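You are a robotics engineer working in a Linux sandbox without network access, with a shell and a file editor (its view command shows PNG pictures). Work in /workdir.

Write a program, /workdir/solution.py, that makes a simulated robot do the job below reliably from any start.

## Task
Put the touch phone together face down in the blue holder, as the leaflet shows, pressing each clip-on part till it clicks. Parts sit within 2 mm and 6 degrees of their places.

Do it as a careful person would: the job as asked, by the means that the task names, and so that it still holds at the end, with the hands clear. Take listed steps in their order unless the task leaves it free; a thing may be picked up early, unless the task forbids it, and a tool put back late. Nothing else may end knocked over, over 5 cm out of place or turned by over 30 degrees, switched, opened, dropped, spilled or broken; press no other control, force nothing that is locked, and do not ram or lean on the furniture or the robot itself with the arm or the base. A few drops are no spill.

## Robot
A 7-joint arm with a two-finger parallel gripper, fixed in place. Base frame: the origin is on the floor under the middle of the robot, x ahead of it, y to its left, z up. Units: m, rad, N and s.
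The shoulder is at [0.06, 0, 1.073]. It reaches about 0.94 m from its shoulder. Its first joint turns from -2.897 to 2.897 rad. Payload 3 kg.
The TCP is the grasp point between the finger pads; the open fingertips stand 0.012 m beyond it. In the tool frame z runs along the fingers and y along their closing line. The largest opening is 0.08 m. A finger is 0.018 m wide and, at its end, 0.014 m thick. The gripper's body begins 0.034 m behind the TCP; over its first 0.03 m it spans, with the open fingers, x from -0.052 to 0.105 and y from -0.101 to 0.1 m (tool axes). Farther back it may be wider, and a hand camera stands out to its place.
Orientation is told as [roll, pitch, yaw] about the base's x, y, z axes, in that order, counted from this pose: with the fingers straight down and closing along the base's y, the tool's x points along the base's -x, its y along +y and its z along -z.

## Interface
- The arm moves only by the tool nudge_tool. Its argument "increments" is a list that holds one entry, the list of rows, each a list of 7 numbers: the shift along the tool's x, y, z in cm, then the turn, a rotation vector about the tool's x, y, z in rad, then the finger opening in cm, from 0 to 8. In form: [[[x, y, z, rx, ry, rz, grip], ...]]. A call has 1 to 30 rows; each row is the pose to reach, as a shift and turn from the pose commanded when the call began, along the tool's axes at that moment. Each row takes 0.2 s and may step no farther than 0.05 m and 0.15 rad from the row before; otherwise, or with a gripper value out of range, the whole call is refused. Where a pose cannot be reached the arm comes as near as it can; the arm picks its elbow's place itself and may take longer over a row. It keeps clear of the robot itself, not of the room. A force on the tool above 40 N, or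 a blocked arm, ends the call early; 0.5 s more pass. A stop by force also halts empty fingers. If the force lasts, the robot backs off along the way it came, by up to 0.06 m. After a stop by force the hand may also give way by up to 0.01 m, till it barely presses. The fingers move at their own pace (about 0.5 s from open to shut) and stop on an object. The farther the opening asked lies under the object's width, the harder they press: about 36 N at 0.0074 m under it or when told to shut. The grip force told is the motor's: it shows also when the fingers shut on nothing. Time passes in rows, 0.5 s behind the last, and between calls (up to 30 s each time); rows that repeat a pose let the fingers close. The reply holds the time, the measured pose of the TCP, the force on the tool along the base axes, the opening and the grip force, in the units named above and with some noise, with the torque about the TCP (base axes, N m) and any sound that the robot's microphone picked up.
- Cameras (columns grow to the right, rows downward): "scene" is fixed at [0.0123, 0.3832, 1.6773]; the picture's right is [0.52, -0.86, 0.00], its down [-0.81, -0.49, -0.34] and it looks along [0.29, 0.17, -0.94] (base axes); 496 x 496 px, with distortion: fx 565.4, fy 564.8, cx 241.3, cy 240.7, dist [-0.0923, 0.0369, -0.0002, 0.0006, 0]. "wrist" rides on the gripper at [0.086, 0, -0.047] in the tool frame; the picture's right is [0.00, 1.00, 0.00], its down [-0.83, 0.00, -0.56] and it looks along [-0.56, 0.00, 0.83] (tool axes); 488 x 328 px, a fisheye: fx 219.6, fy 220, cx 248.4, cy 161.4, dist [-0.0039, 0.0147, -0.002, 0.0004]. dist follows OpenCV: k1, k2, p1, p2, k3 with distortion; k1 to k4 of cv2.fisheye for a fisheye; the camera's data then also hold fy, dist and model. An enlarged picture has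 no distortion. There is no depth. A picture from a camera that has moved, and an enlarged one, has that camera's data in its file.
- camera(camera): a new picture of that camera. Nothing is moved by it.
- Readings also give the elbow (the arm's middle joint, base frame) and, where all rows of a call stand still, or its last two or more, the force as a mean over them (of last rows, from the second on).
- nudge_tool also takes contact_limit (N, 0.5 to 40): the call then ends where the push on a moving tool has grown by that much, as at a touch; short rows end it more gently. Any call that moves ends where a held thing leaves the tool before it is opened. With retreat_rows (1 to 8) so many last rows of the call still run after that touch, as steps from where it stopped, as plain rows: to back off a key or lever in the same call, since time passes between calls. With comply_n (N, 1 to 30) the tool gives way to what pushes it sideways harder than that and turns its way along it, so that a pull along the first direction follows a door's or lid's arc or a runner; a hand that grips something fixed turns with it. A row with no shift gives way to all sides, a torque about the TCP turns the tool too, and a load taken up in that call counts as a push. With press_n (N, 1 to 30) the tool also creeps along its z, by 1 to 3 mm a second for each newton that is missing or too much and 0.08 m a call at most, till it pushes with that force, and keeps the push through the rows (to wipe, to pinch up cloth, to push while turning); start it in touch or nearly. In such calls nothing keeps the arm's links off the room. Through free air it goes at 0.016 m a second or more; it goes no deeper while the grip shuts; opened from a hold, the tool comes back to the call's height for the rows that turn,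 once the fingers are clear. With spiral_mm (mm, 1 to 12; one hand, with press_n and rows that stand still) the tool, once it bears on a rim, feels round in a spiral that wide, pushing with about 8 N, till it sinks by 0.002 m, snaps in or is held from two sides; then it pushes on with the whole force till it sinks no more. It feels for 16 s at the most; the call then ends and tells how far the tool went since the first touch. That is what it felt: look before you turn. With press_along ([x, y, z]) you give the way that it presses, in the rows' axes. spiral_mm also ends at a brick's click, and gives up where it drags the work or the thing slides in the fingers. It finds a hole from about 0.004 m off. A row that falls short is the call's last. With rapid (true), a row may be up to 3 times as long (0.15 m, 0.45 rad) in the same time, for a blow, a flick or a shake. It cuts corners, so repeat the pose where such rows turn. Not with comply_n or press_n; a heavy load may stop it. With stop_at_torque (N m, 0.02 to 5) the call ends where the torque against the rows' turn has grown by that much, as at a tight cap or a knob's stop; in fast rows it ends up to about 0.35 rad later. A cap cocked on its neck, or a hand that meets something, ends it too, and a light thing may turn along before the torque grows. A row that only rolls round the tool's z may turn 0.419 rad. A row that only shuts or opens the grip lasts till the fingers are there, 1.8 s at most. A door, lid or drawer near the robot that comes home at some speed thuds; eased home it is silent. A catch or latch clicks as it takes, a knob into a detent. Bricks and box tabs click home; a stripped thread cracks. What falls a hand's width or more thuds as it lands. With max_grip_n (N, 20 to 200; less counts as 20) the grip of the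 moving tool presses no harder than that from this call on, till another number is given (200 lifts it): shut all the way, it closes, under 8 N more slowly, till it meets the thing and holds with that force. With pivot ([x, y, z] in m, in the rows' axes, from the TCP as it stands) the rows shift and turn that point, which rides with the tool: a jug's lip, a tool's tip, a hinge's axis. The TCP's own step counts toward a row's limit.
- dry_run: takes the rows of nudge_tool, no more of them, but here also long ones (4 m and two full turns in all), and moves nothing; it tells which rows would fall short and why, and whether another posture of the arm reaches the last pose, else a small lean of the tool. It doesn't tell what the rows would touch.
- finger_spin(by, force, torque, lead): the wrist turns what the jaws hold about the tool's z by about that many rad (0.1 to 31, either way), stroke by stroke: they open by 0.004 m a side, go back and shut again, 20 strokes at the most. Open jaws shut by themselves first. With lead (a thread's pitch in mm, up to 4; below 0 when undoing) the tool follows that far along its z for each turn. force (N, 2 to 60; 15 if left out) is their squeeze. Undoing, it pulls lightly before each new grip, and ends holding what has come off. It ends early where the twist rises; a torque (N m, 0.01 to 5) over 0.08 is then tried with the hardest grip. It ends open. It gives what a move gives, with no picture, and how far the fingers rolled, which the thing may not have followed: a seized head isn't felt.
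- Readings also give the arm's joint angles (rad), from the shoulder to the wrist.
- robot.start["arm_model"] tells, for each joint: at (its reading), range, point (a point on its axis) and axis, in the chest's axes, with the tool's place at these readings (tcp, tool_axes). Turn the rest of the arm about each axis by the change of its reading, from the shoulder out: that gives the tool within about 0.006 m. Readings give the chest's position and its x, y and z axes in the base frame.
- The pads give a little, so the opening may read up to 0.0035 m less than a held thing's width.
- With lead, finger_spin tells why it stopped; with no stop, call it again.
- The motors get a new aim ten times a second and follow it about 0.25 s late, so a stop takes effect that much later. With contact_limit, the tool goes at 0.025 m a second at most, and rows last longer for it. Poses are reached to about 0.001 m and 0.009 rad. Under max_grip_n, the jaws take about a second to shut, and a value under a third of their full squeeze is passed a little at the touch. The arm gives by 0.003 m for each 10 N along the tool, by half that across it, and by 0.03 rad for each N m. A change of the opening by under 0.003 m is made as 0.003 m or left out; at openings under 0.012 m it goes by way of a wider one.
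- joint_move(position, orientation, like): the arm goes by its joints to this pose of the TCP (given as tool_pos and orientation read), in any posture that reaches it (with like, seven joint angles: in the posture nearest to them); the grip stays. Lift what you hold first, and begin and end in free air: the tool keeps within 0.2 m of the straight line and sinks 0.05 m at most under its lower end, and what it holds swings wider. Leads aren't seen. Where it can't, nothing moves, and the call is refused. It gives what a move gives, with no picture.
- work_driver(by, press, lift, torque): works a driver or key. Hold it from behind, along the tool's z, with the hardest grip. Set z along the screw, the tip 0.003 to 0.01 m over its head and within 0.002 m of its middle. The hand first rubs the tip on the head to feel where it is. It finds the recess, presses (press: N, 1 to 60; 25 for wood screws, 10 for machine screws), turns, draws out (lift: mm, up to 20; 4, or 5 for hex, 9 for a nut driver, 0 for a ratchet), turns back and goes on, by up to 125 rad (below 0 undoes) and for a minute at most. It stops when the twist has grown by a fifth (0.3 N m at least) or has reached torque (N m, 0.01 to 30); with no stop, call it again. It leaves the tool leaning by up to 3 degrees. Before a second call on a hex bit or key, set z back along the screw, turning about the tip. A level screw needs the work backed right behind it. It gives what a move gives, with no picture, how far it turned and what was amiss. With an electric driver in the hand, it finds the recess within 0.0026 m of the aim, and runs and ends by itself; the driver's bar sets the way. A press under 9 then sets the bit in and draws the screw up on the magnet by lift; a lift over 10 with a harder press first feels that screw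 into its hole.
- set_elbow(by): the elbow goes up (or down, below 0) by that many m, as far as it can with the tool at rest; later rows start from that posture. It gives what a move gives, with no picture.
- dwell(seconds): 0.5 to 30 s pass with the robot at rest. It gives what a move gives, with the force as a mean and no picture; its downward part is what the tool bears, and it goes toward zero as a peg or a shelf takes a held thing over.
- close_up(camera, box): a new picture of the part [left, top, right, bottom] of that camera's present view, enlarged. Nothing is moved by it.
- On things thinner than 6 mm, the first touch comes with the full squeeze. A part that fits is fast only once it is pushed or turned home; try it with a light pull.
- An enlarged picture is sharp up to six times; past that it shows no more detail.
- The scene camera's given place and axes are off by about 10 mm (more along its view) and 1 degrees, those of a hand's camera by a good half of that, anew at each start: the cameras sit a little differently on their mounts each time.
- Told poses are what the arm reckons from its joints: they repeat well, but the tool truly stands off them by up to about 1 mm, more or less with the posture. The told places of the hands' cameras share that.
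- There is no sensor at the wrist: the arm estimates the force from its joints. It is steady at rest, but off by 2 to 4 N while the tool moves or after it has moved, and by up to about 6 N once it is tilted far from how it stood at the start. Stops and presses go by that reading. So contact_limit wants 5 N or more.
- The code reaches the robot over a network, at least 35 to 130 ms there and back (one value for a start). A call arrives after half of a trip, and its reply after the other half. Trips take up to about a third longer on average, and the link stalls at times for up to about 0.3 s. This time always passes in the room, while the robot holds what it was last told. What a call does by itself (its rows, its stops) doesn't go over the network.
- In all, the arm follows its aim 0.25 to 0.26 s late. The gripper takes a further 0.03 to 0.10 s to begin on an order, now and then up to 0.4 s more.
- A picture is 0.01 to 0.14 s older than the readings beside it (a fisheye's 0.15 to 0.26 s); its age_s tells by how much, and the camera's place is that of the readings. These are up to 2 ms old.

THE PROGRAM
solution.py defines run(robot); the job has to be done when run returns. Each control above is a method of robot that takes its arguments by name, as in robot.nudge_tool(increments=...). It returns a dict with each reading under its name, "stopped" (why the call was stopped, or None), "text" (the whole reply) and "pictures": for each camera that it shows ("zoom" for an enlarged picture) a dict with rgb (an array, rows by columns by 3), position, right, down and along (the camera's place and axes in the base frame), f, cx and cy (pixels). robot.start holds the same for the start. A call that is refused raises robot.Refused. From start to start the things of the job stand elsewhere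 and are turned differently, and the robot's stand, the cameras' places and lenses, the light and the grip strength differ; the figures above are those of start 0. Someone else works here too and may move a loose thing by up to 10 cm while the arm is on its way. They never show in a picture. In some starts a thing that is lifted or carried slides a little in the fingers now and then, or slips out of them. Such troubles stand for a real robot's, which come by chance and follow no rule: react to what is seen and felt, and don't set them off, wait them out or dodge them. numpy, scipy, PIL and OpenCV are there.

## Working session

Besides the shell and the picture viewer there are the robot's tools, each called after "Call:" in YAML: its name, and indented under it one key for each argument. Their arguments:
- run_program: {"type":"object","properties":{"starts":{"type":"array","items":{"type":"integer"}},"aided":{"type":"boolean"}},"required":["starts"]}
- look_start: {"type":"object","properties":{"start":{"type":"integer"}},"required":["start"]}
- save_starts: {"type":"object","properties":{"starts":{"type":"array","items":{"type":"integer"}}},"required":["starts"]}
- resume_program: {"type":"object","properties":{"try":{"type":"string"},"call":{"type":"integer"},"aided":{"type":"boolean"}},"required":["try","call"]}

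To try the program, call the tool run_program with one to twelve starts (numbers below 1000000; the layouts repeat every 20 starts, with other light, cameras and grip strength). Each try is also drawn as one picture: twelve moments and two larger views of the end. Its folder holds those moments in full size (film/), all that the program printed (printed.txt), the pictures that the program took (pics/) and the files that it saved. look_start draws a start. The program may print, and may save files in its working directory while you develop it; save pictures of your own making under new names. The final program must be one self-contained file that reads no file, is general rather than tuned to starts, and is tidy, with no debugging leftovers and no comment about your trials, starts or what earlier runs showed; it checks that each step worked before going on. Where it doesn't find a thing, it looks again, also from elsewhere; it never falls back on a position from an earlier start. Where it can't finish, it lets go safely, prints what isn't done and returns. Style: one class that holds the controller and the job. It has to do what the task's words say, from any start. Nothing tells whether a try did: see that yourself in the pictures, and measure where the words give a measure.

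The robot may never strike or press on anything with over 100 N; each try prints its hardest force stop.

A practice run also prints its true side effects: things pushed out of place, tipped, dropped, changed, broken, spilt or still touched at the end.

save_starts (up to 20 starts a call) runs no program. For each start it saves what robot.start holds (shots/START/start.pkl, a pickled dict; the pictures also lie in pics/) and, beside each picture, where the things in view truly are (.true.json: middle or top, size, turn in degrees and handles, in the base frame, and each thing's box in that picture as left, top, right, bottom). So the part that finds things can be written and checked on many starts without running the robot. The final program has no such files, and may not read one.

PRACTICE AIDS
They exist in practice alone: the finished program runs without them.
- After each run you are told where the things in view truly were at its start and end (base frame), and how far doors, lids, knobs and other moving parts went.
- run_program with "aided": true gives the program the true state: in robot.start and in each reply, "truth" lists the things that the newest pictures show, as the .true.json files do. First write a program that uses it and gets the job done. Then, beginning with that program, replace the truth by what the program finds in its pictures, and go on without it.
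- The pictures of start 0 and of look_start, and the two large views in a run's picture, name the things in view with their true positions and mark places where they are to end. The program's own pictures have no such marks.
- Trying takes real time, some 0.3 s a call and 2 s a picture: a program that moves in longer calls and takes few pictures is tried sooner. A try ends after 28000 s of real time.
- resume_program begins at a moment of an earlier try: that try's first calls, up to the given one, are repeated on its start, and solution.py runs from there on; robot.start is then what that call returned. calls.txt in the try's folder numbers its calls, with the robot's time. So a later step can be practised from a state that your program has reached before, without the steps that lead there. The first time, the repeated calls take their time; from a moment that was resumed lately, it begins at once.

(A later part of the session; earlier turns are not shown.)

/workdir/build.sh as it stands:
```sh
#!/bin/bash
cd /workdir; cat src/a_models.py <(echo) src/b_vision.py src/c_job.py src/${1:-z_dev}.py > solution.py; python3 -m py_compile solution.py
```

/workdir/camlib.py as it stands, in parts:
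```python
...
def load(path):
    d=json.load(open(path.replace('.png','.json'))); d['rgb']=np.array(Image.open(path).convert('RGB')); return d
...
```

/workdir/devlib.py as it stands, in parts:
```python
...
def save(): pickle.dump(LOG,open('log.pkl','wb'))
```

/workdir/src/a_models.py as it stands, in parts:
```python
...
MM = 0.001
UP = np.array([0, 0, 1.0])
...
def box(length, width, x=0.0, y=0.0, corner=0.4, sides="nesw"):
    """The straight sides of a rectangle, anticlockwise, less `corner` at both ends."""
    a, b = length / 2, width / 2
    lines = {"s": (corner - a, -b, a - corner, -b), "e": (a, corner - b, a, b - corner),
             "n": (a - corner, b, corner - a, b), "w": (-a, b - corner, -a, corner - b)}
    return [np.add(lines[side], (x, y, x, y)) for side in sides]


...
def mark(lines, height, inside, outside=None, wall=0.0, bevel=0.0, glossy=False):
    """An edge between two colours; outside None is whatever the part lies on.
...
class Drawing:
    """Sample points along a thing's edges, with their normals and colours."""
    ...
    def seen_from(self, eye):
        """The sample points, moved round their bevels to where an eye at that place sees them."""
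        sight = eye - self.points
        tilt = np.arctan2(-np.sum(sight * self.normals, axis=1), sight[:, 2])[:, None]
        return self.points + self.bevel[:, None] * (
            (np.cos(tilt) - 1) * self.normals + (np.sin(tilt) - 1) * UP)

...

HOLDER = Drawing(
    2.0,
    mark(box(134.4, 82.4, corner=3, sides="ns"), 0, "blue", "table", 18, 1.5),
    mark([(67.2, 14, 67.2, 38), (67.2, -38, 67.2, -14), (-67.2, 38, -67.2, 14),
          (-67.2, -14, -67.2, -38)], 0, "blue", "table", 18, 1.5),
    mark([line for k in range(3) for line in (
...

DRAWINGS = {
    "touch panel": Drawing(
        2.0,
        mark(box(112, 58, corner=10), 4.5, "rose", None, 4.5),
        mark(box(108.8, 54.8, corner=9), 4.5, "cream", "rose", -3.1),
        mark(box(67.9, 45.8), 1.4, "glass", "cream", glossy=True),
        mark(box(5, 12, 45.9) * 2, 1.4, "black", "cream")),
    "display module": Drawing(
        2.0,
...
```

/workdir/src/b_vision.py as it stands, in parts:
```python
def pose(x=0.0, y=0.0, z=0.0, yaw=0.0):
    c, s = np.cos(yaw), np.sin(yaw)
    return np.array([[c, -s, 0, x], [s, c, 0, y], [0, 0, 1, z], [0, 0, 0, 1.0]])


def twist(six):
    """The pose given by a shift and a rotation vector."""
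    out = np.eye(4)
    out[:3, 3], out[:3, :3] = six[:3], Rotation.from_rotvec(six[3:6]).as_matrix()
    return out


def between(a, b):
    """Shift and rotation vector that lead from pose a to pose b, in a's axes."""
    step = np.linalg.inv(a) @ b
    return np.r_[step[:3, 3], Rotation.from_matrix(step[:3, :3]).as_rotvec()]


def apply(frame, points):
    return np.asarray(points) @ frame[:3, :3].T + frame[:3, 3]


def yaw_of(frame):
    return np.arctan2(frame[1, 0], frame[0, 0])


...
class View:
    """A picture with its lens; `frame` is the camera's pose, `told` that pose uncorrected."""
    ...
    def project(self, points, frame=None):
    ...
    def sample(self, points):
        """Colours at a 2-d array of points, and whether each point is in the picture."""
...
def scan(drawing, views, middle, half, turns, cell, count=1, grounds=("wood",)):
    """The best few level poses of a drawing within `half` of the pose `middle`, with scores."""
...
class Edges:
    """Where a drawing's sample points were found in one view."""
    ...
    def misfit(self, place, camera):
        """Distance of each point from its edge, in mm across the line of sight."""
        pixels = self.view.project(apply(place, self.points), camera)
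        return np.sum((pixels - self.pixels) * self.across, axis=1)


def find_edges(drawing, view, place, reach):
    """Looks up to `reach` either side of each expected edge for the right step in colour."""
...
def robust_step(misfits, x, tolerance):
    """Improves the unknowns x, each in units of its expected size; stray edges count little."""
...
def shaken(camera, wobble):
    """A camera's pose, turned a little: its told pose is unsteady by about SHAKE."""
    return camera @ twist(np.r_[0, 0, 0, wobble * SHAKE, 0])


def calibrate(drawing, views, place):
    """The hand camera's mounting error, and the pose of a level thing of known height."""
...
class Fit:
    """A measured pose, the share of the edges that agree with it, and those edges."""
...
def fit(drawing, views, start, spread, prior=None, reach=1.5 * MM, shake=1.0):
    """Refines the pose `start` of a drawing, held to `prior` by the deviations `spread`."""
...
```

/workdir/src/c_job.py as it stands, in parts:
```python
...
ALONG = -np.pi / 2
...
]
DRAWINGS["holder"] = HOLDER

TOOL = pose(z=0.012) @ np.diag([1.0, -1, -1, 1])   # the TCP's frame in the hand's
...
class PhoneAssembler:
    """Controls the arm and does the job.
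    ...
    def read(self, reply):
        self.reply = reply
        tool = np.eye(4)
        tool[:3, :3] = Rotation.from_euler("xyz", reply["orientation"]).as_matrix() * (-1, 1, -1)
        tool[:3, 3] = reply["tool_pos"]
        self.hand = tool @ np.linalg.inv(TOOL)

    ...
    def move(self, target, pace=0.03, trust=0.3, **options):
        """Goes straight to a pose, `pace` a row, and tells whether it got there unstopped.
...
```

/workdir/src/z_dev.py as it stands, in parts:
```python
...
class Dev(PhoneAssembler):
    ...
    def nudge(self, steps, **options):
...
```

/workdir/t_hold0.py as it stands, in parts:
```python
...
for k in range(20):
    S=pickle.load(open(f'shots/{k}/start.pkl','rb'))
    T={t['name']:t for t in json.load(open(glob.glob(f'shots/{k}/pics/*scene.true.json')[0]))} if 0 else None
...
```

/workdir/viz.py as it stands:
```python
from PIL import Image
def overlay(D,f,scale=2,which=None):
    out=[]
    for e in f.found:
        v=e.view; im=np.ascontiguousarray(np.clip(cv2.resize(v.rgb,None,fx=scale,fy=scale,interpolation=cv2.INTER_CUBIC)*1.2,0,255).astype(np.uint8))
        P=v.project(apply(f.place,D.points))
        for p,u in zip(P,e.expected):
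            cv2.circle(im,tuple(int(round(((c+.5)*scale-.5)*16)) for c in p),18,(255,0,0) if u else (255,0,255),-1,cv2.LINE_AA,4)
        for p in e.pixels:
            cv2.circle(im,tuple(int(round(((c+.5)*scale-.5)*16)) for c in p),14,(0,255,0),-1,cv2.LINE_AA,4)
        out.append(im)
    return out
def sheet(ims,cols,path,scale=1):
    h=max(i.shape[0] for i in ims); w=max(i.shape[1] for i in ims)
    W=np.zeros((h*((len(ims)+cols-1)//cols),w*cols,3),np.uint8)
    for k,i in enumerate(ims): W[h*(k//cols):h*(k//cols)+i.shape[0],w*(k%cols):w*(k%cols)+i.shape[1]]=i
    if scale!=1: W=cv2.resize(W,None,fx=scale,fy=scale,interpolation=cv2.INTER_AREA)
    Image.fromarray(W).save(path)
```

```bash
cd /workdir
cat > lg.py <<'E'
import pickle,sys,time,glob
exec(open('/workdir/src/a_models.py').read()+open('/workdir/src/b_vision.py').read()+open('/workdir/src/c_job.py').read()); exec(open('/workdir/viz.py').read())
np.set_printoptions(suppress=True,precision=2,linewidth=190)
class Log:
    def __init__(s,run):
        s.dir=glob.glob('/workdir/runs/%03d_*'%int(run))[0]
        s.d=pickle.load(open(s.dir+'/log.pkl','rb')); s.corr=s.d['correction']; s.fits=s.d['fits']; s.placed=s.d['placed']
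    def view(s,i):
        z=dict(s.d['views'][i]); z['rgb']=cv2.imdecode(z['rgb'],1); v=View(z,s.corr); v.number=i; v.hand=z['hand']; return v
    def views(s,l): return [s.view(i) for i in l]
def residuals(D,f):
    """rows: mark, nx, ny, tilt, outward offset mm, view, px, py"""
    out=[]
    for k,e in enumerate(f.found):
        P=apply(f.place,e.points); N=D.normals[e.index]@f.place[:3,:3].T
        g=np.sum((e.view.project(P+N*MM)-e.view.project(P))*e.across,axis=1)
        r=-e.misfit(f.place,e.view.frame)/g; s=e.view.frame[:3,3]-P
        t=np.arctan2(-np.sum(s*N,1),s[:,2])
        out.append(np.c_[D.mark[e.index],D.normals[e.index,:2],t,r,np.full(len(r),k),D.points[e.index,:2]*1000])
    return np.vstack(out)
E
cat > t3.py <<'E'
exec(open('lg.py').read())
G=Log(7); H=G.placed['holder']@pose(z=-1.45*MM)
V=G.views(list(range(1,11))+[17,18,19])
f=Fit(H,0,[find_edges(HOLDER,v,H,1.2*MM) for v in V]); R=residuals(HOLDER,f)
for m,nm,n in ((0,'n',(0,1)),(0,'s',(0,-1)),(1,'e',(1,0)),(1,'w',(-1,0)),(2,'w',(-1,0)),(2,'n',(.6,.8)),(2,'s',(.6,-.8))):
    s=''
    for k in range(len(V)):
        q=R[(R[:,0]==m)&(R[:,1:3]@n>.9)&(R[:,5]==k)]
        if len(q)>3: s+=' %d:%.2f'%(np.degrees(np.median(q[:,3])),np.median(q[:,4]))
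    print(m,nm,s)
sheet([np.clip(v.rgb,0,255).astype(np.uint8) for v in G.views([0,11,12,13,14,15,16,1,6])],3,'pics/o.png')
E
python3 t3.py
```

```text
0 n  11:0.47 16:0.57 16:0.49 6:0.52 3:0.80 16:1.01 28:0.70 28:0.92 52:0.76 43:0.69 20:0.70 21:0.66 23:0.38
0 s  15:0.77 24:0.59 24:0.58 35:0.51 26:0.40 10:0.15 10:0.27 10:0.01 19:0.52 19:0.35 22:0.70
1 e  6:0.52 21:1.31 18:0.93 41:0.61 25:0.85 23:1.24 7:0.33
1 w  25:0.73 47:0.43 29:0.27 60:0.14 47:0.37 21:-0.19 40:-0.26 18:0.03 40:-0.11 23:-0.12 29:0.70 57:0.38
2 w  -10:0.25 4:0.27 33:0.30 19:0.24 -15:-0.70 -8:-0.30 -34:-0.25 -14:-0.25 -17:-0.64 3:0.36 22:0.42
2 n  5:-0.24 -4:-0.12 -30:-0.23 -19:-0.00 13:0.91 15:0.57 31:0.66 42:0.78 36:0.83 1:-0.03 -10:-0.32
2 s  9:0.13 3:0.01 -5:0.07 0:-0.13 8:0.13 0:0.01 17:-0.19 -27:-0.26 -17:0.17 0:-0.26 -11:-0.00
```

View /workdir/pics/o.png

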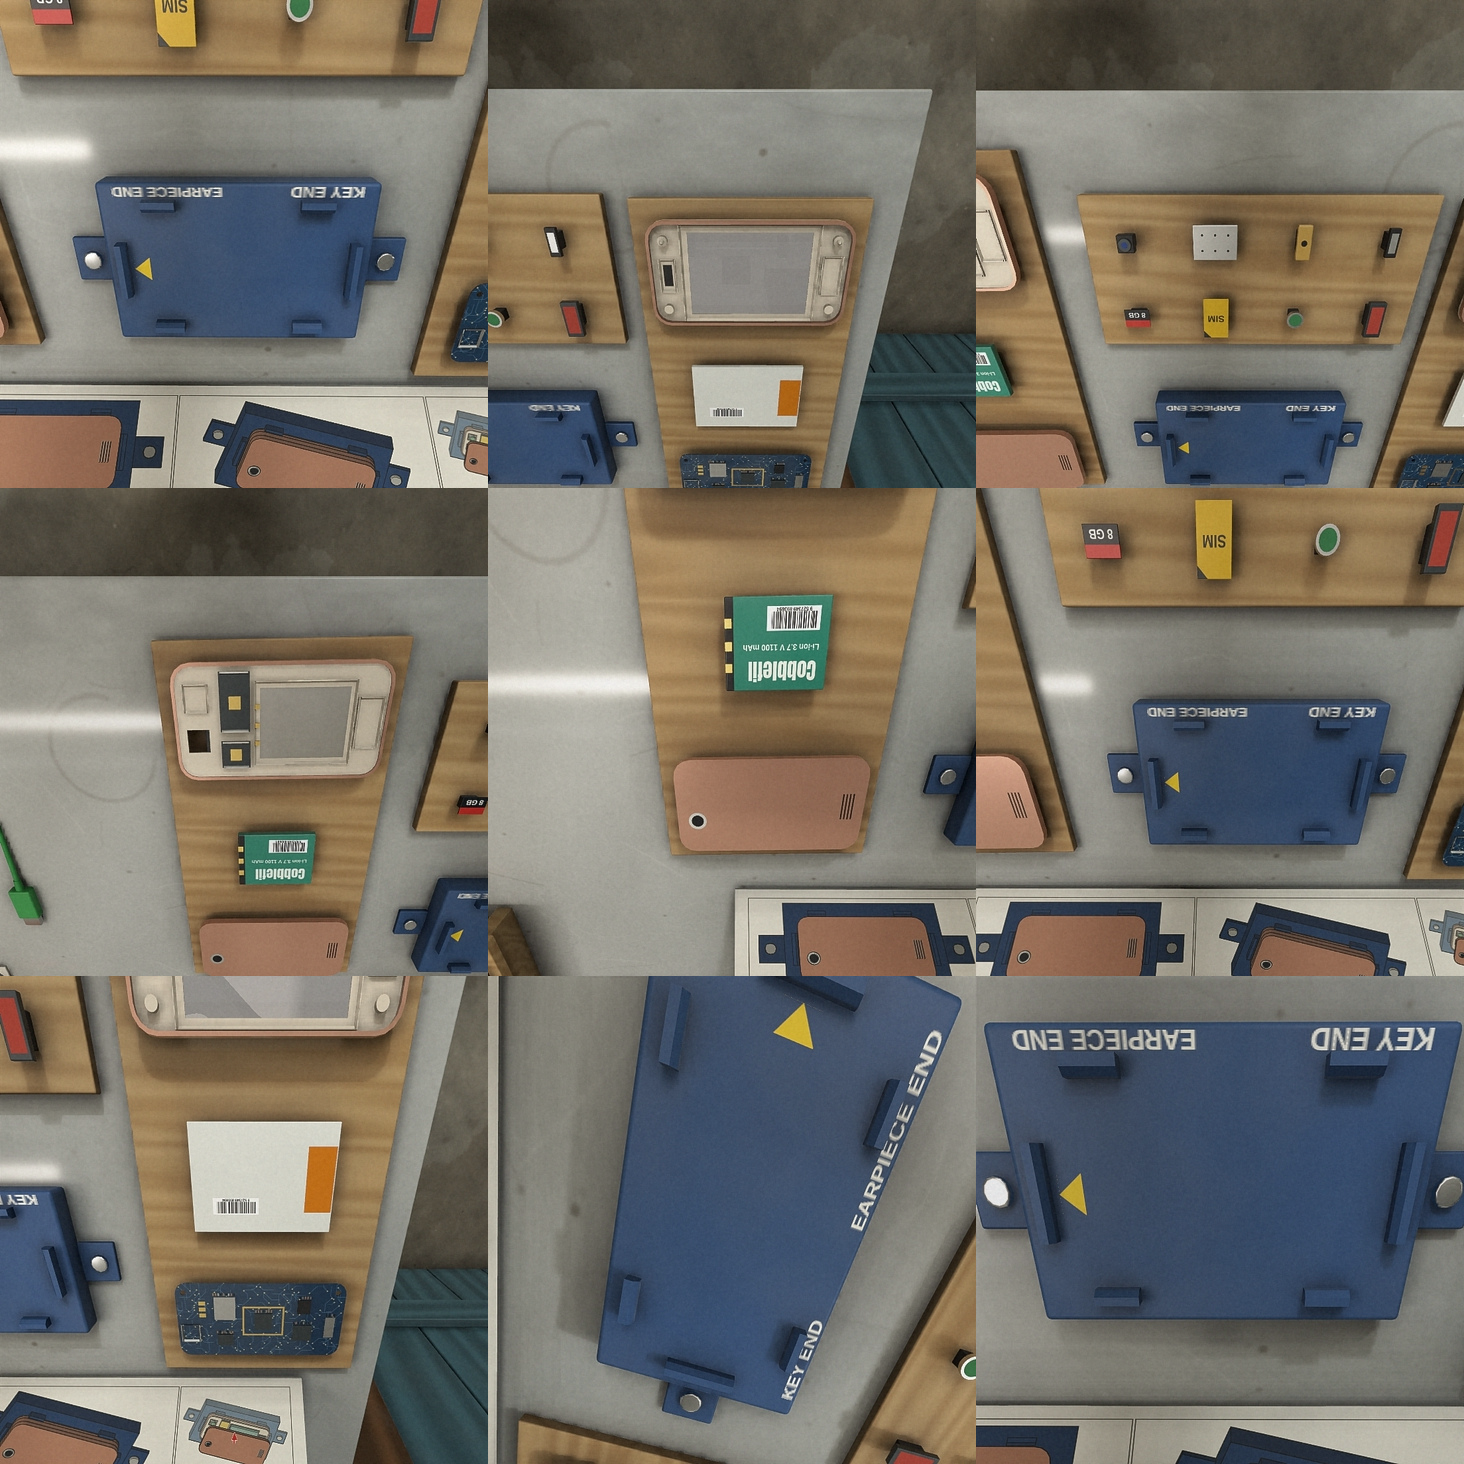

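```bash
cd /workdir && cat > t4.py <<'E'
exec(open('lg.py').read())
G=Log(7); level=G.placed['holder'][2,3]
def holder(a,b,r,t0,t1,tw,th):
    return Drawing(2.0,
    mark(box(2*a,2*b,corner=4,sides="ns"),0,"blue","table",18,r),
    mark([(a,14,a,b-4),(a,4-b,a,-14),(-a,b-4,-a,14),(-a,-14,-a,4-b)],0,"blue","table",18,r),
    mark([l for k in range(3) for l in ((t0,tw*.9,t0,-tw*.9),(t0+.1*(t1-t0),-tw*.9,t1-.1*(t1-t0),-tw*.1),(t1-.1*(t1-t0),tw*.1,t0+.1*(t1-t0),tw*.9))],th,"yellow","blue"))
p0=np.array([67.5,41.6,1.5,46,54,6,0.1]); ps=np.array([1,1,1,1,1,1,.2])
groups=[('holder',list(range(1,11))+[17,18,19],G.placed['holder'])]
for k in (6,8,14,22,28,34,40,46,52,62,74,80,86):
    _,n,pl,vs=G.fits[k]; groups.append((n,vs,pose(*pl[:2,3],level-(0 if k==6 else .002),yaw_of(pl))))
V={i:G.view(i) for g in groups for i in g[1]}; idx={i:k for k,i in enumerate(V)}
sp=np.array([5e-3]*3+[.012]*3); S=np.array([2e-3,2e-3,.15e-3,1e-3,1e-3,.02]); n0=13+6*len(groups)
x=np.zeros(n0+2*len(V)); 
c0=G.corr.copy(); v=V[1]; c0[:3,3]+=v.told[:3,:3].T@[0,0,.0014]; x[:6]=between(np.eye(4),c0)/sp
def drawing(n,x): return holder(*(p0+ps*x[6:13])) if n=='holder' else DRAWINGS[n]
def mis(x):
    c=twist(x[:6]*sp); out=[]
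    for gi,(n,vs,pl) in enumerate(groups):
        P=pl@twist(x[13+6*gi:19+6*gi]*S*([1,1,.01,1,1,1] if gi==0 else 1)); D=drawing(n,x) if gi==0 else None
        for e in F[gi]:
            if gi==0:
                pts=D.seen_from(apply(np.linalg.inv(P),e.view.frame[:3,3])); e.points=pts[e.index] if len(pts)==NP else e.points
            k=n0+2*idx[e.view.number]; out.append(e.misfit(P,shaken(e.view.told@c,x[k:k+2])))
    return np.concatenate(out)
for rad in (1.2,.8,.5,.35,.35):
    c=twist(x[:6]*sp)
    for v in V.values(): v.frame=v.told@c
    F=[[find_edges(drawing(n,x),V[i],pl@twist(x[13+6*gi:19+6*gi]*S*([1,1,.01,1,1,1] if gi==0 else 1)),rad*MM) for i in vs] for gi,(n,vs,pl) in enumerate(groups)]
    NP=len(drawing('holder',x).points)
    x=robust_step(mis,x,rad/2); r=mis(x)
    print(x[:6]*sp*1000,p0+ps*x[6:13],np.mean(abs(r)<.1),np.median(abs(r)))
print('wobble',x[n0:].reshape(-1,2).std(0)); print('dz',[ (g[0],round(x[13+6*k+2]*.15,2)) for k,g in enumerate(groups)])
print(x[13:19]*S*1000)
np.save('c7.npy',twist(x[:6]*sp))
E
time python3 t4.py
```

```text
[ 1.74  1.06 -1.12 -2.11 -4.44 -1.98] [67.95 41.94  2.07 45.95 54.09  6.12  0.02] 0.6297314784859269 0.06523493992409093
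[ 1.71  1.   -1.12 -2.32 -4.16 -1.96] [67.96 41.96  2.16 45.95 54.1   6.13 -0.03] 0.8356142328127516 0.042211637337354134
[ 1.69  0.98 -1.07 -2.38 -4.12 -2.05] [67.95 41.96  2.22 45.93 54.09  6.13 -0.05] 0.8567961165048543 0.03818990549545778
[ 1.69  1.   -1.04 -2.18 -4.06 -2.08] [67.94 41.96  2.23 45.92 54.08  6.13 -0.04] 0.8595772570866786 0.035677304169913104
[ 1.69  0.99 -1.04 -2.21 -4.03 -2.06] [67.93 41.96  2.23 45.92 54.08  6.13 -0.04] 0.865625 0.035302252690412345
wobble [0.79 0.75]
dz [('holder', np.float64(-0.0)), ('touch panel', np.float64(0.05)), ('display module', np.float64(0.25)), ('home button', np.float64(-0.03)), ('earpiece', np.float64(-0.0)), ('main board', np.float64(0.44)), ('camera', np.float64(0.1)), ('shield can', np.float64(-0.37)), ('inner frame', np.float64(-0.09)), ('coin motor', np.float64(0.02)), ('ringer', np.float64(-0.01)), ('sim card', np.float64(-0.02)), ('battery', np.float64(-0.01)), ('back cover', np.float64(-0.04))]
[ 0.52  0.03 -0.   -0.14 -0.85  0.91]
real	0m4.501s
user	0m5.185s
sys	0m0.338s
```

```bash
cd /workdir && python3 - <<'E'
s=open('src/a_models.py').read()
a=s.index('HOLDER = Drawing('); b=s.index('DRAWINGS = {')
s=s[:a]+s[b:].replace('DRAWINGS = {\n','''DRAWINGS = {
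    "holder": Drawing(
        2.0,
        mark(box(136, 84, corner=4, sides="ns") + box(136, 24, 0, 26, sides="ew")
             + box(136, 24, 0, -26, sides="ew"), 0, "blue", "table", 18, 2.25),
        mark([(45.95, 5.4, 45.95, -5.4), (46.76, -5.49, 53.24, -0.61),
              (53.24, 0.61, 46.76, 5.49)] * 3, 0, "yellow", "blue")),
''')+'HOLDER = DRAWINGS["holder"]\n\n'
open('src/a_models.py','w').write(s)
s=open('src/c_job.py').read()
s=s.replace('DRAWINGS["holder"] = HOLDER\n','')
open('src/c_job.py','w').write(s)
E
cat > t5.py <<'E'
exec(open('lg.py').read())
G=Log(7); level=G.placed['holder'][2,3]
c,f=calibrate(HOLDER,G.views(range(1,11)),G.placed['holder']); print(between(np.eye(4),c)*1000,f.quality,between(G.placed['holder'],f.place)*1000)
G.corr=np.load('c7.npy')
def refine(name,groups):
    D=DRAWINGS[name]; nm=D.mark.max()+1
    side=np.argmax(D.normals[:,:2]@np.array([[1,-1,0,0],[0,0,1,-1]]),1)
    V=[[G.view(i) for i in vs] for vs,_ in groups]; n0=nm*5+6*len(groups); nv=sum(map(len,V))
    x=np.zeros(n0+2*nv); S=np.array([2e-3,2e-3,.05e-3,1e-3,1e-3,.02])
    def mis(x):
        out=[];k=n0; q=x[:nm*5].reshape(nm,5)*.3e-3
        off=q[D.mark,side][:,None]*D.normals+q[D.mark,4][:,None]*UP
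        for gi,(vs,pl) in enumerate(groups):
            P=pl@twist(x[nm*5+6*gi:][:6]*S)
            for e in F[gi]:
                e2=Edges(e.view,e.points+off[e.index],e.pixels,e.across,e.index,e.expected)
                out.append(e2.misfit(P,shaken(e.view.frame,x[k:k+2]))); k+=2
        return np.concatenate(out)
    for rad in (1.5,.9,.6,.6):
        F=[[find_edges(D,v,pl@twist(x[nm*5+6*gi:][:6]*S),rad*MM) for v in V[gi]] for gi,(vs,pl) in enumerate(groups)]
        x=robust_step(mis,x,rad/3)
    r=mis(x); mk=np.concatenate([D.mark[e.index] for g in F for e in g]); ex=sum(np.bincount(D.mark[e.expected],minlength=nm) for g in F for e in g)
    print(name,'med %.3f'%np.median(abs(r)))
    for m in range(nm): print('   ',m,'e w n s h',x[m*5:m*5+5]*.3,'found %.2f good %.2f'%((mk==m).sum()/max(1,ex[m]),((mk==m)&(abs(r)<.12)).sum()/max(1,ex[m])))
def g(k,z):
    _,n,pl,vs=G.fits[k]; return vs,pose(*pl[:2,3],level+z*MM,yaw_of(pl))
for name,gs in {'touch panel':[g(3,-2),g(6,0),g(7,0)],'display module':[g(8,-2),g(11,1.4),g(12,1.4)],'home button':[g(14,-2),g(17,1.4),g(18,1.4)],'earpiece':[g(22,-2),g(25,1.4),g(26,1.4)],
  'main board':[g(28,-2),g(31,4.5),g(33,4.5)],'camera':[g(34,-2)],'shield can':[g(40,-2)],'inner frame':[g(46,-2),g(50,4.5),g(51,4.5),g(57,4.5)],'coin motor':[g(52,-2),g(55,9),g(56,9)],'ringer':[g(62,-2),g(65,9),g(66,9)],
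  'sim card':[g(74,-2),g(78,10.6)],'battery':[g(80,-2),g(84,9)],'back cover':[g(86,-2),g(90,10)]}.items(): refine(name,gs)
print('z of fits over level, corrected calibration')
for k in (6,11,17,25,31,32,37,38,43,44,49,50,55,65,77,78,83,84,89,90):
    w,n,pl,vs=G.fits[k]; pl=pose(*pl[:2,3],pl[2,3]+.0014,yaw_of(pl)); f=fit(DRAWINGS[n],G.views(vs),pl,np.array([2e-3,2e-3,2e-3,.003,.003,.05])); print(k,n,between(pose(*G.placed['holder'][:3,3],yaw_of(G.placed['holder'])),f.place)*1000,'%.2f'%f.quality)
E
time python3 t5.py
```

```text
[ 1.78  1.21 -1.09 -1.26 -4.93 -1.66] 0.9386261261261262 [ 0.52  0.04 -0.   -0.01 -1.74  0.28]
touch panel med 0.022
    0 e w n s h [-0.06 -0.15 -0.03 -0.02  0.01] found 0.92 good 0.87
    1 e w n s h [-0.11  0.    0.    0.   -0.27] found 0.60 good 0.39
    2 e w n s h [ 0.   -0.    0.13  0.13 -0.14] found 0.85 good 0.75
    3 e w n s h [ 0.05 -0.03  0.02  0.01 -0.23] found 0.96 good 0.92
display module med 0.024
    0 e w n s h [ 0.   -0.15  0.01  0.06 -0.  ] found 1.00 good 0.95
    1 e w n s h [-0.11  0.    0.04 -0.01 -0.31] found 1.00 good 1.00
home button med 0.022
    0 e w n s h [-0.05  0.   -0.23  0.    0.06] found 1.00 good 0.87
    1 e w n s h [ 0.03  0.03  0.04  0.03 -0.11] found 1.00 good 1.00
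earpiece med 0.015
    0 e w n s h [ 0.01  0.01 -0.08  0.    0.07] found 1.00 good 1.00
    1 e w n s h [-0.06 -0.06 -0.04 -0.07 -0.05] found 1.00 good 1.00
main board med 0.021
    0 e w n s h [-0.08 -0.14  0.13  0.05  0.14] found 1.00 good 0.89
    1 e w n s h [-0.17 -0.18  0.09 -0.   -0.14] found 1.00 good 0.99
    2 e w n s h [-0.16 -0.17  0.07  0.   -0.08] found 1.00 good 0.97
    3 e w n s h [ 0.    0.15 -0.2   0.25 -0.17] found 1.00 good 1.00
    4 e w n s h [ 0.   -0.25  0.08  0.   -0.2 ] found 1.00 good 0.99
    5 e w n s h [ 0.    0.12  0.07 -0.06 -0.09] found 1.00 good 1.00
camera med 0.010
    0 e w n s h [0.   0.   0.   0.02 0.28] found 0.97 good 0.94
    1 e w n s h [-0.03 -0.01 -0.02 -0.02  0.1 ] found 1.00 good 1.00
shield can med 0.015
    0 e w n s h [-0.18 -0.15 -0.06 -0.06 -0.26] found 1.00 good 0.95
    1 e w n s h [ 0.03 -0.03 -0.03 -0.02 -0.08] found 1.00 good 1.00
inner frame med 0.024
    0 e w n s h [ 0.   -0.08 -0.15  0.09  0.06] found 1.00 good 0.99
    1 e w n s h [-0.4   0.    0.   -0.59 -1.1 ] found 0.74 good 0.48
    2 e w n s h [ 0.06 -0.04  0.    0.   -0.01] found 1.00 good 1.00
    3 e w n s h [ 0.1   0.01 -0.06  0.17  0.01] found 1.00 good 0.98
    4 e w n s h [ 0.   -0.05 -0.12  0.12 -0.02] found 0.96 good 0.96
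    5 e w n s h [ 0.08 -0.01  0.08 -0.    0.05] found 1.00 good 0.85
coin motor med 0.011
    0 e w n s h [ 0.01  0.02  0.03  0.   -0.15] found 1.00 good 0.98
    1 e w n s h [ 0.02  0.03  0.04  0.03 -0.16] found 1.00 good 1.00
ringer med 0.014
    0 e w n s h [ 0.04  0.02  0.48  0.   -0.55] found 1.00 good 0.89
    1 e w n s h [-0.03 -0.   -0.33  0.19  0.39] found 1.00 good 1.00
sim card med 0.016
    0 e w n s h [ 0.08 -0.    0.03 -0.02  0.01] found 1.00 good 1.00
    1 e w n s h [-0.07  0.    0.    0.    0.03] found 1.00 good 1.00
battery med 0.023
    0 e w n s h [ 0.    0.05  0.12  0.07 -0.25] found 1.00 good 0.97
    1 e w n s h [ 0.02  0.   -0.09  0.03 -0.08] found 1.00 good 1.00
    2 e w n s h [ 0.06  0.    0.    0.   -0.19] found 1.00 good 1.00
    3 e w n s h [ 0.    0.    0.08  0.02 -0.15] found 1.00 good 1.00
back cover med 0.022
    0 e w n s h [ 0.02 -0.1  -0.   -0.01 -0.06] found 1.00 good 0.97
    1 e w n s h [0.   0.   0.01 0.   0.09] found 1.00 good 0.99
    2 e w n s h [-0.   -0.   -0.   -0.    0.06] found 1.00 good 1.00
    3 e w n s h [ 0.06 -0.1   0.    0.   -0.04] found 1.00 good 1.00
z of fits over level, corrected calibration
6 touch panel [ 0.76 -0.21  0.06  0.16  0.47 -0.83] 0.95
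11 display module [ 0.73 -0.39  1.37 -0.47  0.65  8.2 ] 0.94
17 home button [-46.21  -0.38   0.91  -0.41   0.07   0.27] 0.97
25 earpiece [45.7  -0.4   1.09 -0.1  -0.02 -7.78] 1.00
31 main board [-0.08  0.17  4.77  0.72  0.93 13.62] 0.82
32 main board [0.15 0.52 5.1  1.03 0.1  8.05] 0.78
37 camera [44.09  9.    6.5   0.11  0.6  -1.22] 0.97
38 camera [44.14  8.98  5.93 -0.06  0.72 -6.89] 0.90
43 shield can [ 0.91  0.47 13.01  0.36 -0.93  0.36] 0.62
44 shield can [-0.02  1.27  9.37  0.02  0.98  7.17] 0.60
49 inner frame [ 0.81 -0.07  5.66 -0.19 -1.57 -6.12] 0.94
50 inner frame [ 0.87 -0.43  4.41 -0.51  1.2  -6.15] 0.93
55 coin motor [ 44.58 -14.17   8.81   0.33  -0.04  -5.74] 1.00
65 ringer [-45.42  -0.27   8.61  -1.12   0.01  -8.97] 0.93
77 sim card [ 24.08 -12.35  12.18   1.09  -0.5  -36.73] 0.95
78 sim card [ 23.93 -11.61  10.62   0.64  -0.7  -39.51] 0.99
83 battery [-11.62   0.62  12.89  -0.69  -2.11  -9.63] 0.43
84 battery [-11.17   0.34   9.22   0.91  -1.31  -6.91] 0.98
89 back cover [ 0.17  0.49 11.13  0.74 -1.54 -4.53] 0.99
90 back cover [ 0.71  0.28  9.89 -0.07 -1.44 -4.82] 0.99
real	0m3.675s
user	0m5.159s
sys	0m0.259s
```

```bash
cd /workdir && cat > t6.py <<'E'
exec(open('lg.py').read())
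G=Log(sys.argv[1]); ims=[]
for k in map(int,sys.argv[2:]):
    w,n,pl,vs=G.fits[k]; V=G.views(vs); f=Fit(pl,0,[find_edges(DRAWINGS[n],v,pl,.4*MM) for v in V])
    o=overlay(DRAWINGS[n],f,1)
    for i in o: cv2.putText(i,'%d %s %s'%(k,w,n),(4,16),0,.55,(255,255,0),1)
    ims+=o
sheet(ims,4 if len(ims)>9 else 3,'pics/o.png',.85 if len(ims)>9 else 1)
E
python3 t6.py 7 43 44 4 15 23 29 35 41 63 75
```

```text
(no output)
```

View /workdir/pics/o.png

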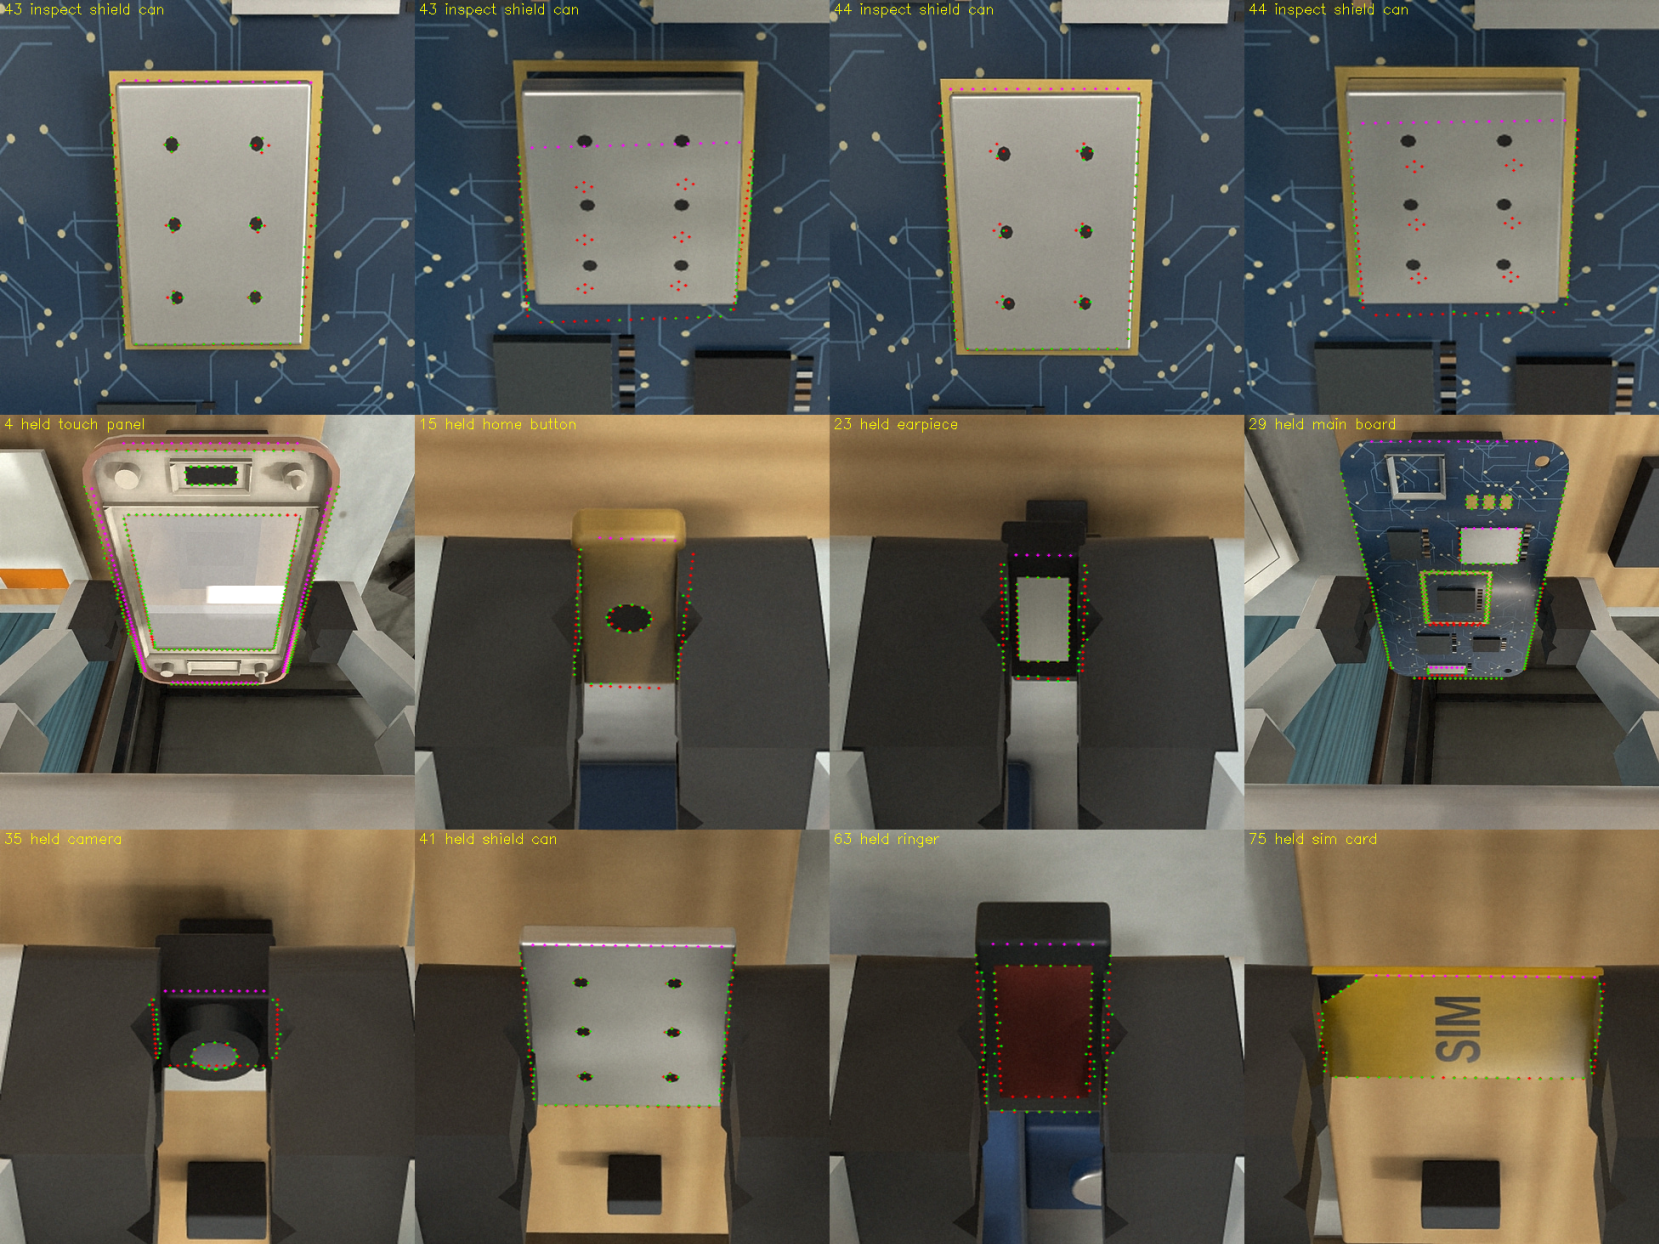

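```bash
cd /workdir && cat > t7.py <<'E'
exec(open('lg.py').read())
ims=[]
for k in range(20):
    S=pickle.load(open(f'shots/{k}/start.pkl','rb')); v=View(S['pictures']['scene'])
    sc,p=scan(HOLDER,[v],pose(.4,.35,.758),(.45,.55),np.radians(np.arange(-90,-40,3)),.004)[0]
    xs,ys=np.arange(-.28,.32,.0016),np.arange(.1,-.21,-.0016)
    g=apply(p,np.stack([*np.meshgrid(xs,ys),np.zeros((len(ys),len(xs)))],-1)); ims.append(v.sample(g)[0].astype(np.uint8)); cv2.putText(ims[-1],str(k),(4,16),0,.55,(255,255,0),1)
sheet(ims,4,'pics/o.png')
E
python3 t7.py
```

```text
(no output)
```

View /workdir/pics/o.png

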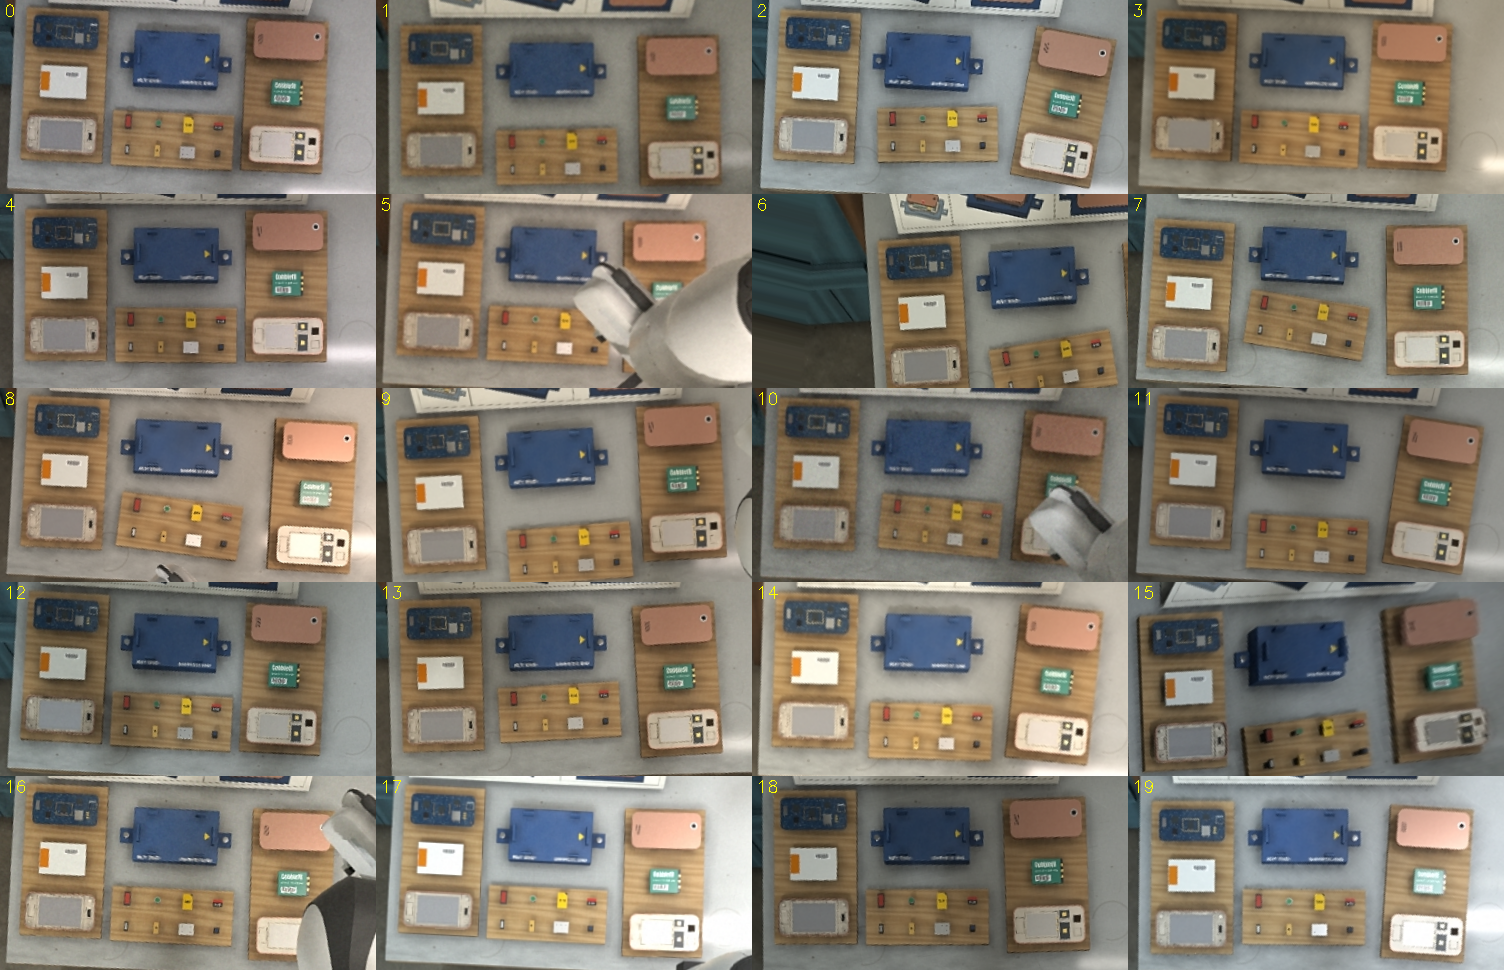

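```bash
cd /workdir && cat > src/x_servo.py <<'E'
np.set_printoptions(suppress=True, precision=2, linewidth=200)
def run(robot):
    J=PhoneAssembler(robot); out=open('out.txt','w'); rng=np.random.default_rng(0)
    for name,off in (('up',np.r_[0,0,.005,0,0,0]),('diag',np.r_[.002,.002,.005,.02,.02,.03]),('diag2',np.r_[0,0,.006,.015,.015,.02])):
        for turn in (0,ALONG):
            for rep in range(2):
                T=pose(.35+rng.uniform(-.03,.03),.59+rng.uniform(-.03,.03),.80,-np.pi/4+turn)
                J.move(T@pose(rng.uniform(-.05,.05),-.05,.02))
                for k in range(3):
                    a=between(J.aim@TOOL,T@twist(off)@TOOL); b=between(J.aim@TOOL,T@TOOL)
                    n=4 if k==0 else 1
                    J.nudge([a*(i+1)/n for i in range(n)]+[a,(a+b)/2,b,b]); J.aim=T
                    e=between(T,J.hand); J.aim=J.hand
                    print(name,turn!=0,k,e*1000,file=out)
                J.move(pose(z=-.005)@J.aim,pace=.001,trust=0); print('      down',between(T,J.hand)*1000,file=out)
E
./build.sh x_servo
```

```text
(no output)
```

Call:
run_program:
  starts: [16]
  aided: true

```text
start 16: the program ran to its end; ended at 125 s after 60 calls; force stops 0; side effects: none; picture: runs/008_start16/film.png
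truly, at the start (base frame, m): touch panel middle [0.132, 0.624, 0.76], turned -45.0 degrees; white display module middle [0.192, 0.684, 0.757], turned -45.0 degrees; earpiece middle [0.194, 0.537, 0.757], turned -45.0 degrees; home button middle [0.228, 0.503, 0.757], turned -45.0 degrees; main board middle [0.248, 0.74, 0.757], turned -45.0 degrees; ringer middle [0.226, 0.568, 0.758], turned -45.0 degrees; coin motor middle [0.26, 0.534, 0.758], turned -45.0 degrees; shield can middle [0.262, 0.469, 0.757], turned -45.0 degrees; square camera middle [0.296, 0.435, 0.76], turned -45.0 degrees; inner frame middle [0.379, 0.348, 0.759], turned -44.0 degrees; yellow sim card middle [0.293, 0.5, 0.756], turned -45.0 degrees; memory card middle [0.327, 0.466, 0.756], turned -45.0 degrees; teal battery middle [0.437, 0.408, 0.758], turned -44.0 degrees; rose gold cover middle [0.494, 0.467, 0.759], turned -44.0 degrees; frame rest middle [0.437, 0.408, 0.75], turned -44.0 degrees; green charging lead middle [0.56, 0.228, 0.742]
truly, at the end (base frame, m): touch panel middle [0.132, 0.624, 0.76], turned -45.0 degrees; white display module middle [0.192, 0.684, 0.757], turned -45.0 degrees; earpiece middle [0.194, 0.537, 0.757], turned -45.0 degrees; main board middle [0.248, 0.74, 0.757], turned -45.0 degrees; ringer middle [0.226, 0.568, 0.758], turned -45.0 degrees; coin motor middle [0.26, 0.534, 0.758], turned -45.0 degrees; yellow sim card middle [0.293, 0.5, 0.756], turned -45.0 degrees; memory card middle [0.327, 0.466, 0.756], turned -45.0 degrees; teal battery middle [0.437, 0.408, 0.758], turned -44.0 degrees; rose gold cover middle [0.494, 0.467, 0.759], turned -44.0 degrees; small parts rest middle [0.261, 0.501, 0.748], turned -45.0 degrees; leaflet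 middle [0.479, 0.72, 0.873], turned -45.0 degrees; panel rest middle [0.192, 0.684, 0.748], turned -45.0 degrees; frame rest middle [0.437, 0.408, 0.75], turned -44.0 degrees; green wide plug middle [0.605, 0.309, 0.744], turned -45.0 degrees; green charging lead middle [0.56, 0.228, 0.742]
```

```bash
cd /workdir; cat runs/008_start16/out.txt
```

```text
up False 0 [ 0.11  0.11  0.6  -2.    1.    1.81]
up False 1 [-0.02 -0.06 -0.8   7.    0.    0.81]
up False 2 [ 0.17  0.61  0.   -2.    2.   -0.19]
      down [ 0.45  0.47 -4.3  -2.    2.   -0.19]
up False 0 [-0.3  -0.16  0.1  -2.    2.   -0.19]
up False 1 [-0.12  0.6  -0.4  -4.   -7.   -0.21]
up False 2 [-0.07 -0.69 -0.2   7.   -0.   -0.19]
      down [-0.35 -0.54 -5.    7.   -0.   -0.19]
up True 0 [-0.35  0.76  0.   -0.   -2.   -1.4 ]
up True 1 [-0.28 -0.59  0.5  -0.   -2.   -1.4 ]
up True 2 [ 0.07  0.76  0.2  -0.   -2.   -1.4 ]
      down [ 0.    0.55 -4.4  -0.   -2.   -1.4 ]
up True 0 [ 0.05 -0.46  0.4   0.    5.   -0.4 ]
up True 1 [-0.22  0.43 -0.2  -2.   -2.   -0.4 ]
up True 2 [-0.15 -0.63 -0.5  -2.   -2.   -0.4 ]
      down [ 0.23 -0.39 -5.1  -0.   -4.   -0.4 ]
diag False 0 [ 0.33  0.38  0.6  -0.   -6.   -0.19]
diag False 1 [ 0.01 -0.37 -0.3   2.    3.   -0.2 ]
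diag False 2 [-0.17 -0.21 -0.1  -2.    1.    1.81]
      down [-0.03 -0.21 -4.9  -2.    1.    1.81]
diag False 0 [ 0.07 -0.37 -0.4   0.   -3.    1.81]
diag False 1 [-0.48  0.57  0.5   2.    2.    3.8 ]
diag False 2 [ 0.22  0.1   0.1  -1.99  2.01 -6.19]
      down [ 0.3   0.05 -5.2   0.01  2.   -6.19]
diag True 0 [-0.13 -0.6  -0.6   4.    2.01  4.6 ]
diag True 1 [-0.09  0.79  0.4  -4.    4.   -1.39]
diag True 2 [-0.19 -0.62  0.4   2.99 -5.01 -5.39]
      down [-0.33 -0.33 -4.4   2.99 -5.01 -3.39]
diag True 0 [ 0.21  0.13 -0.4   0.    0.    1.6 ]
diag True 1 [ 0.25  0.2   0.1  -0.01  2.    5.6 ]
diag True 2 [ 0.1  -0.04 -0.3  -2.   -3.   -1.4 ]
      down [ 0.31  0.03 -5.1  -2.   -3.   -1.4 ]
diag2 False 0 [0.26 0.42 0.4  2.   2.   1.8 ]
diag2 False 1 [ 0.02 -0.52 -0.4  -5.01 -1.99 -5.2 ]
diag2 False 2 [ 0.25  0.67  0.3   5.01 -2.99  3.81]
      down [ 0.03  0.45 -4.9   5.01 -2.99  3.81]
diag2 False 0 [ 0.22  0.01  0.3  -0.   -2.   -3.19]
diag2 False 1 [ 0.16  0.29 -0.1  -0.01  3.    5.81]
diag2 False 2 [-0.48 -0.51  0.2  -2.    4.   -0.19]
      down [-0.48 -0.37 -4.8  -2.    4.   -0.19]
diag2 True 0 [-0.23  0.06 -0.4   3.   -2.01 -3.4 ]
diag2 True 1 [-0.01  0.13  0.6  -3.    3.    1.61]
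diag2 True 2 [ 0.01 -0.36 -0.7   4.    2.    1.6 ]
      down [ 0.01 -0.21 -5.6   4.    2.    1.6 ]
diag2 True 0 [ 0.24 -0.11  0.3  -5.01 -1.99 -5.4 ]
diag2 True 1 [0.07 0.28 0.2  4.   1.02 7.6 ]
diag2 True 2 [ 0.41 -0.36  0.1  -2.01 -3.99 -5.4 ]
      down [-0.37 -0.14 -4.9  -2.01 -3.99 -5.4 ]
```

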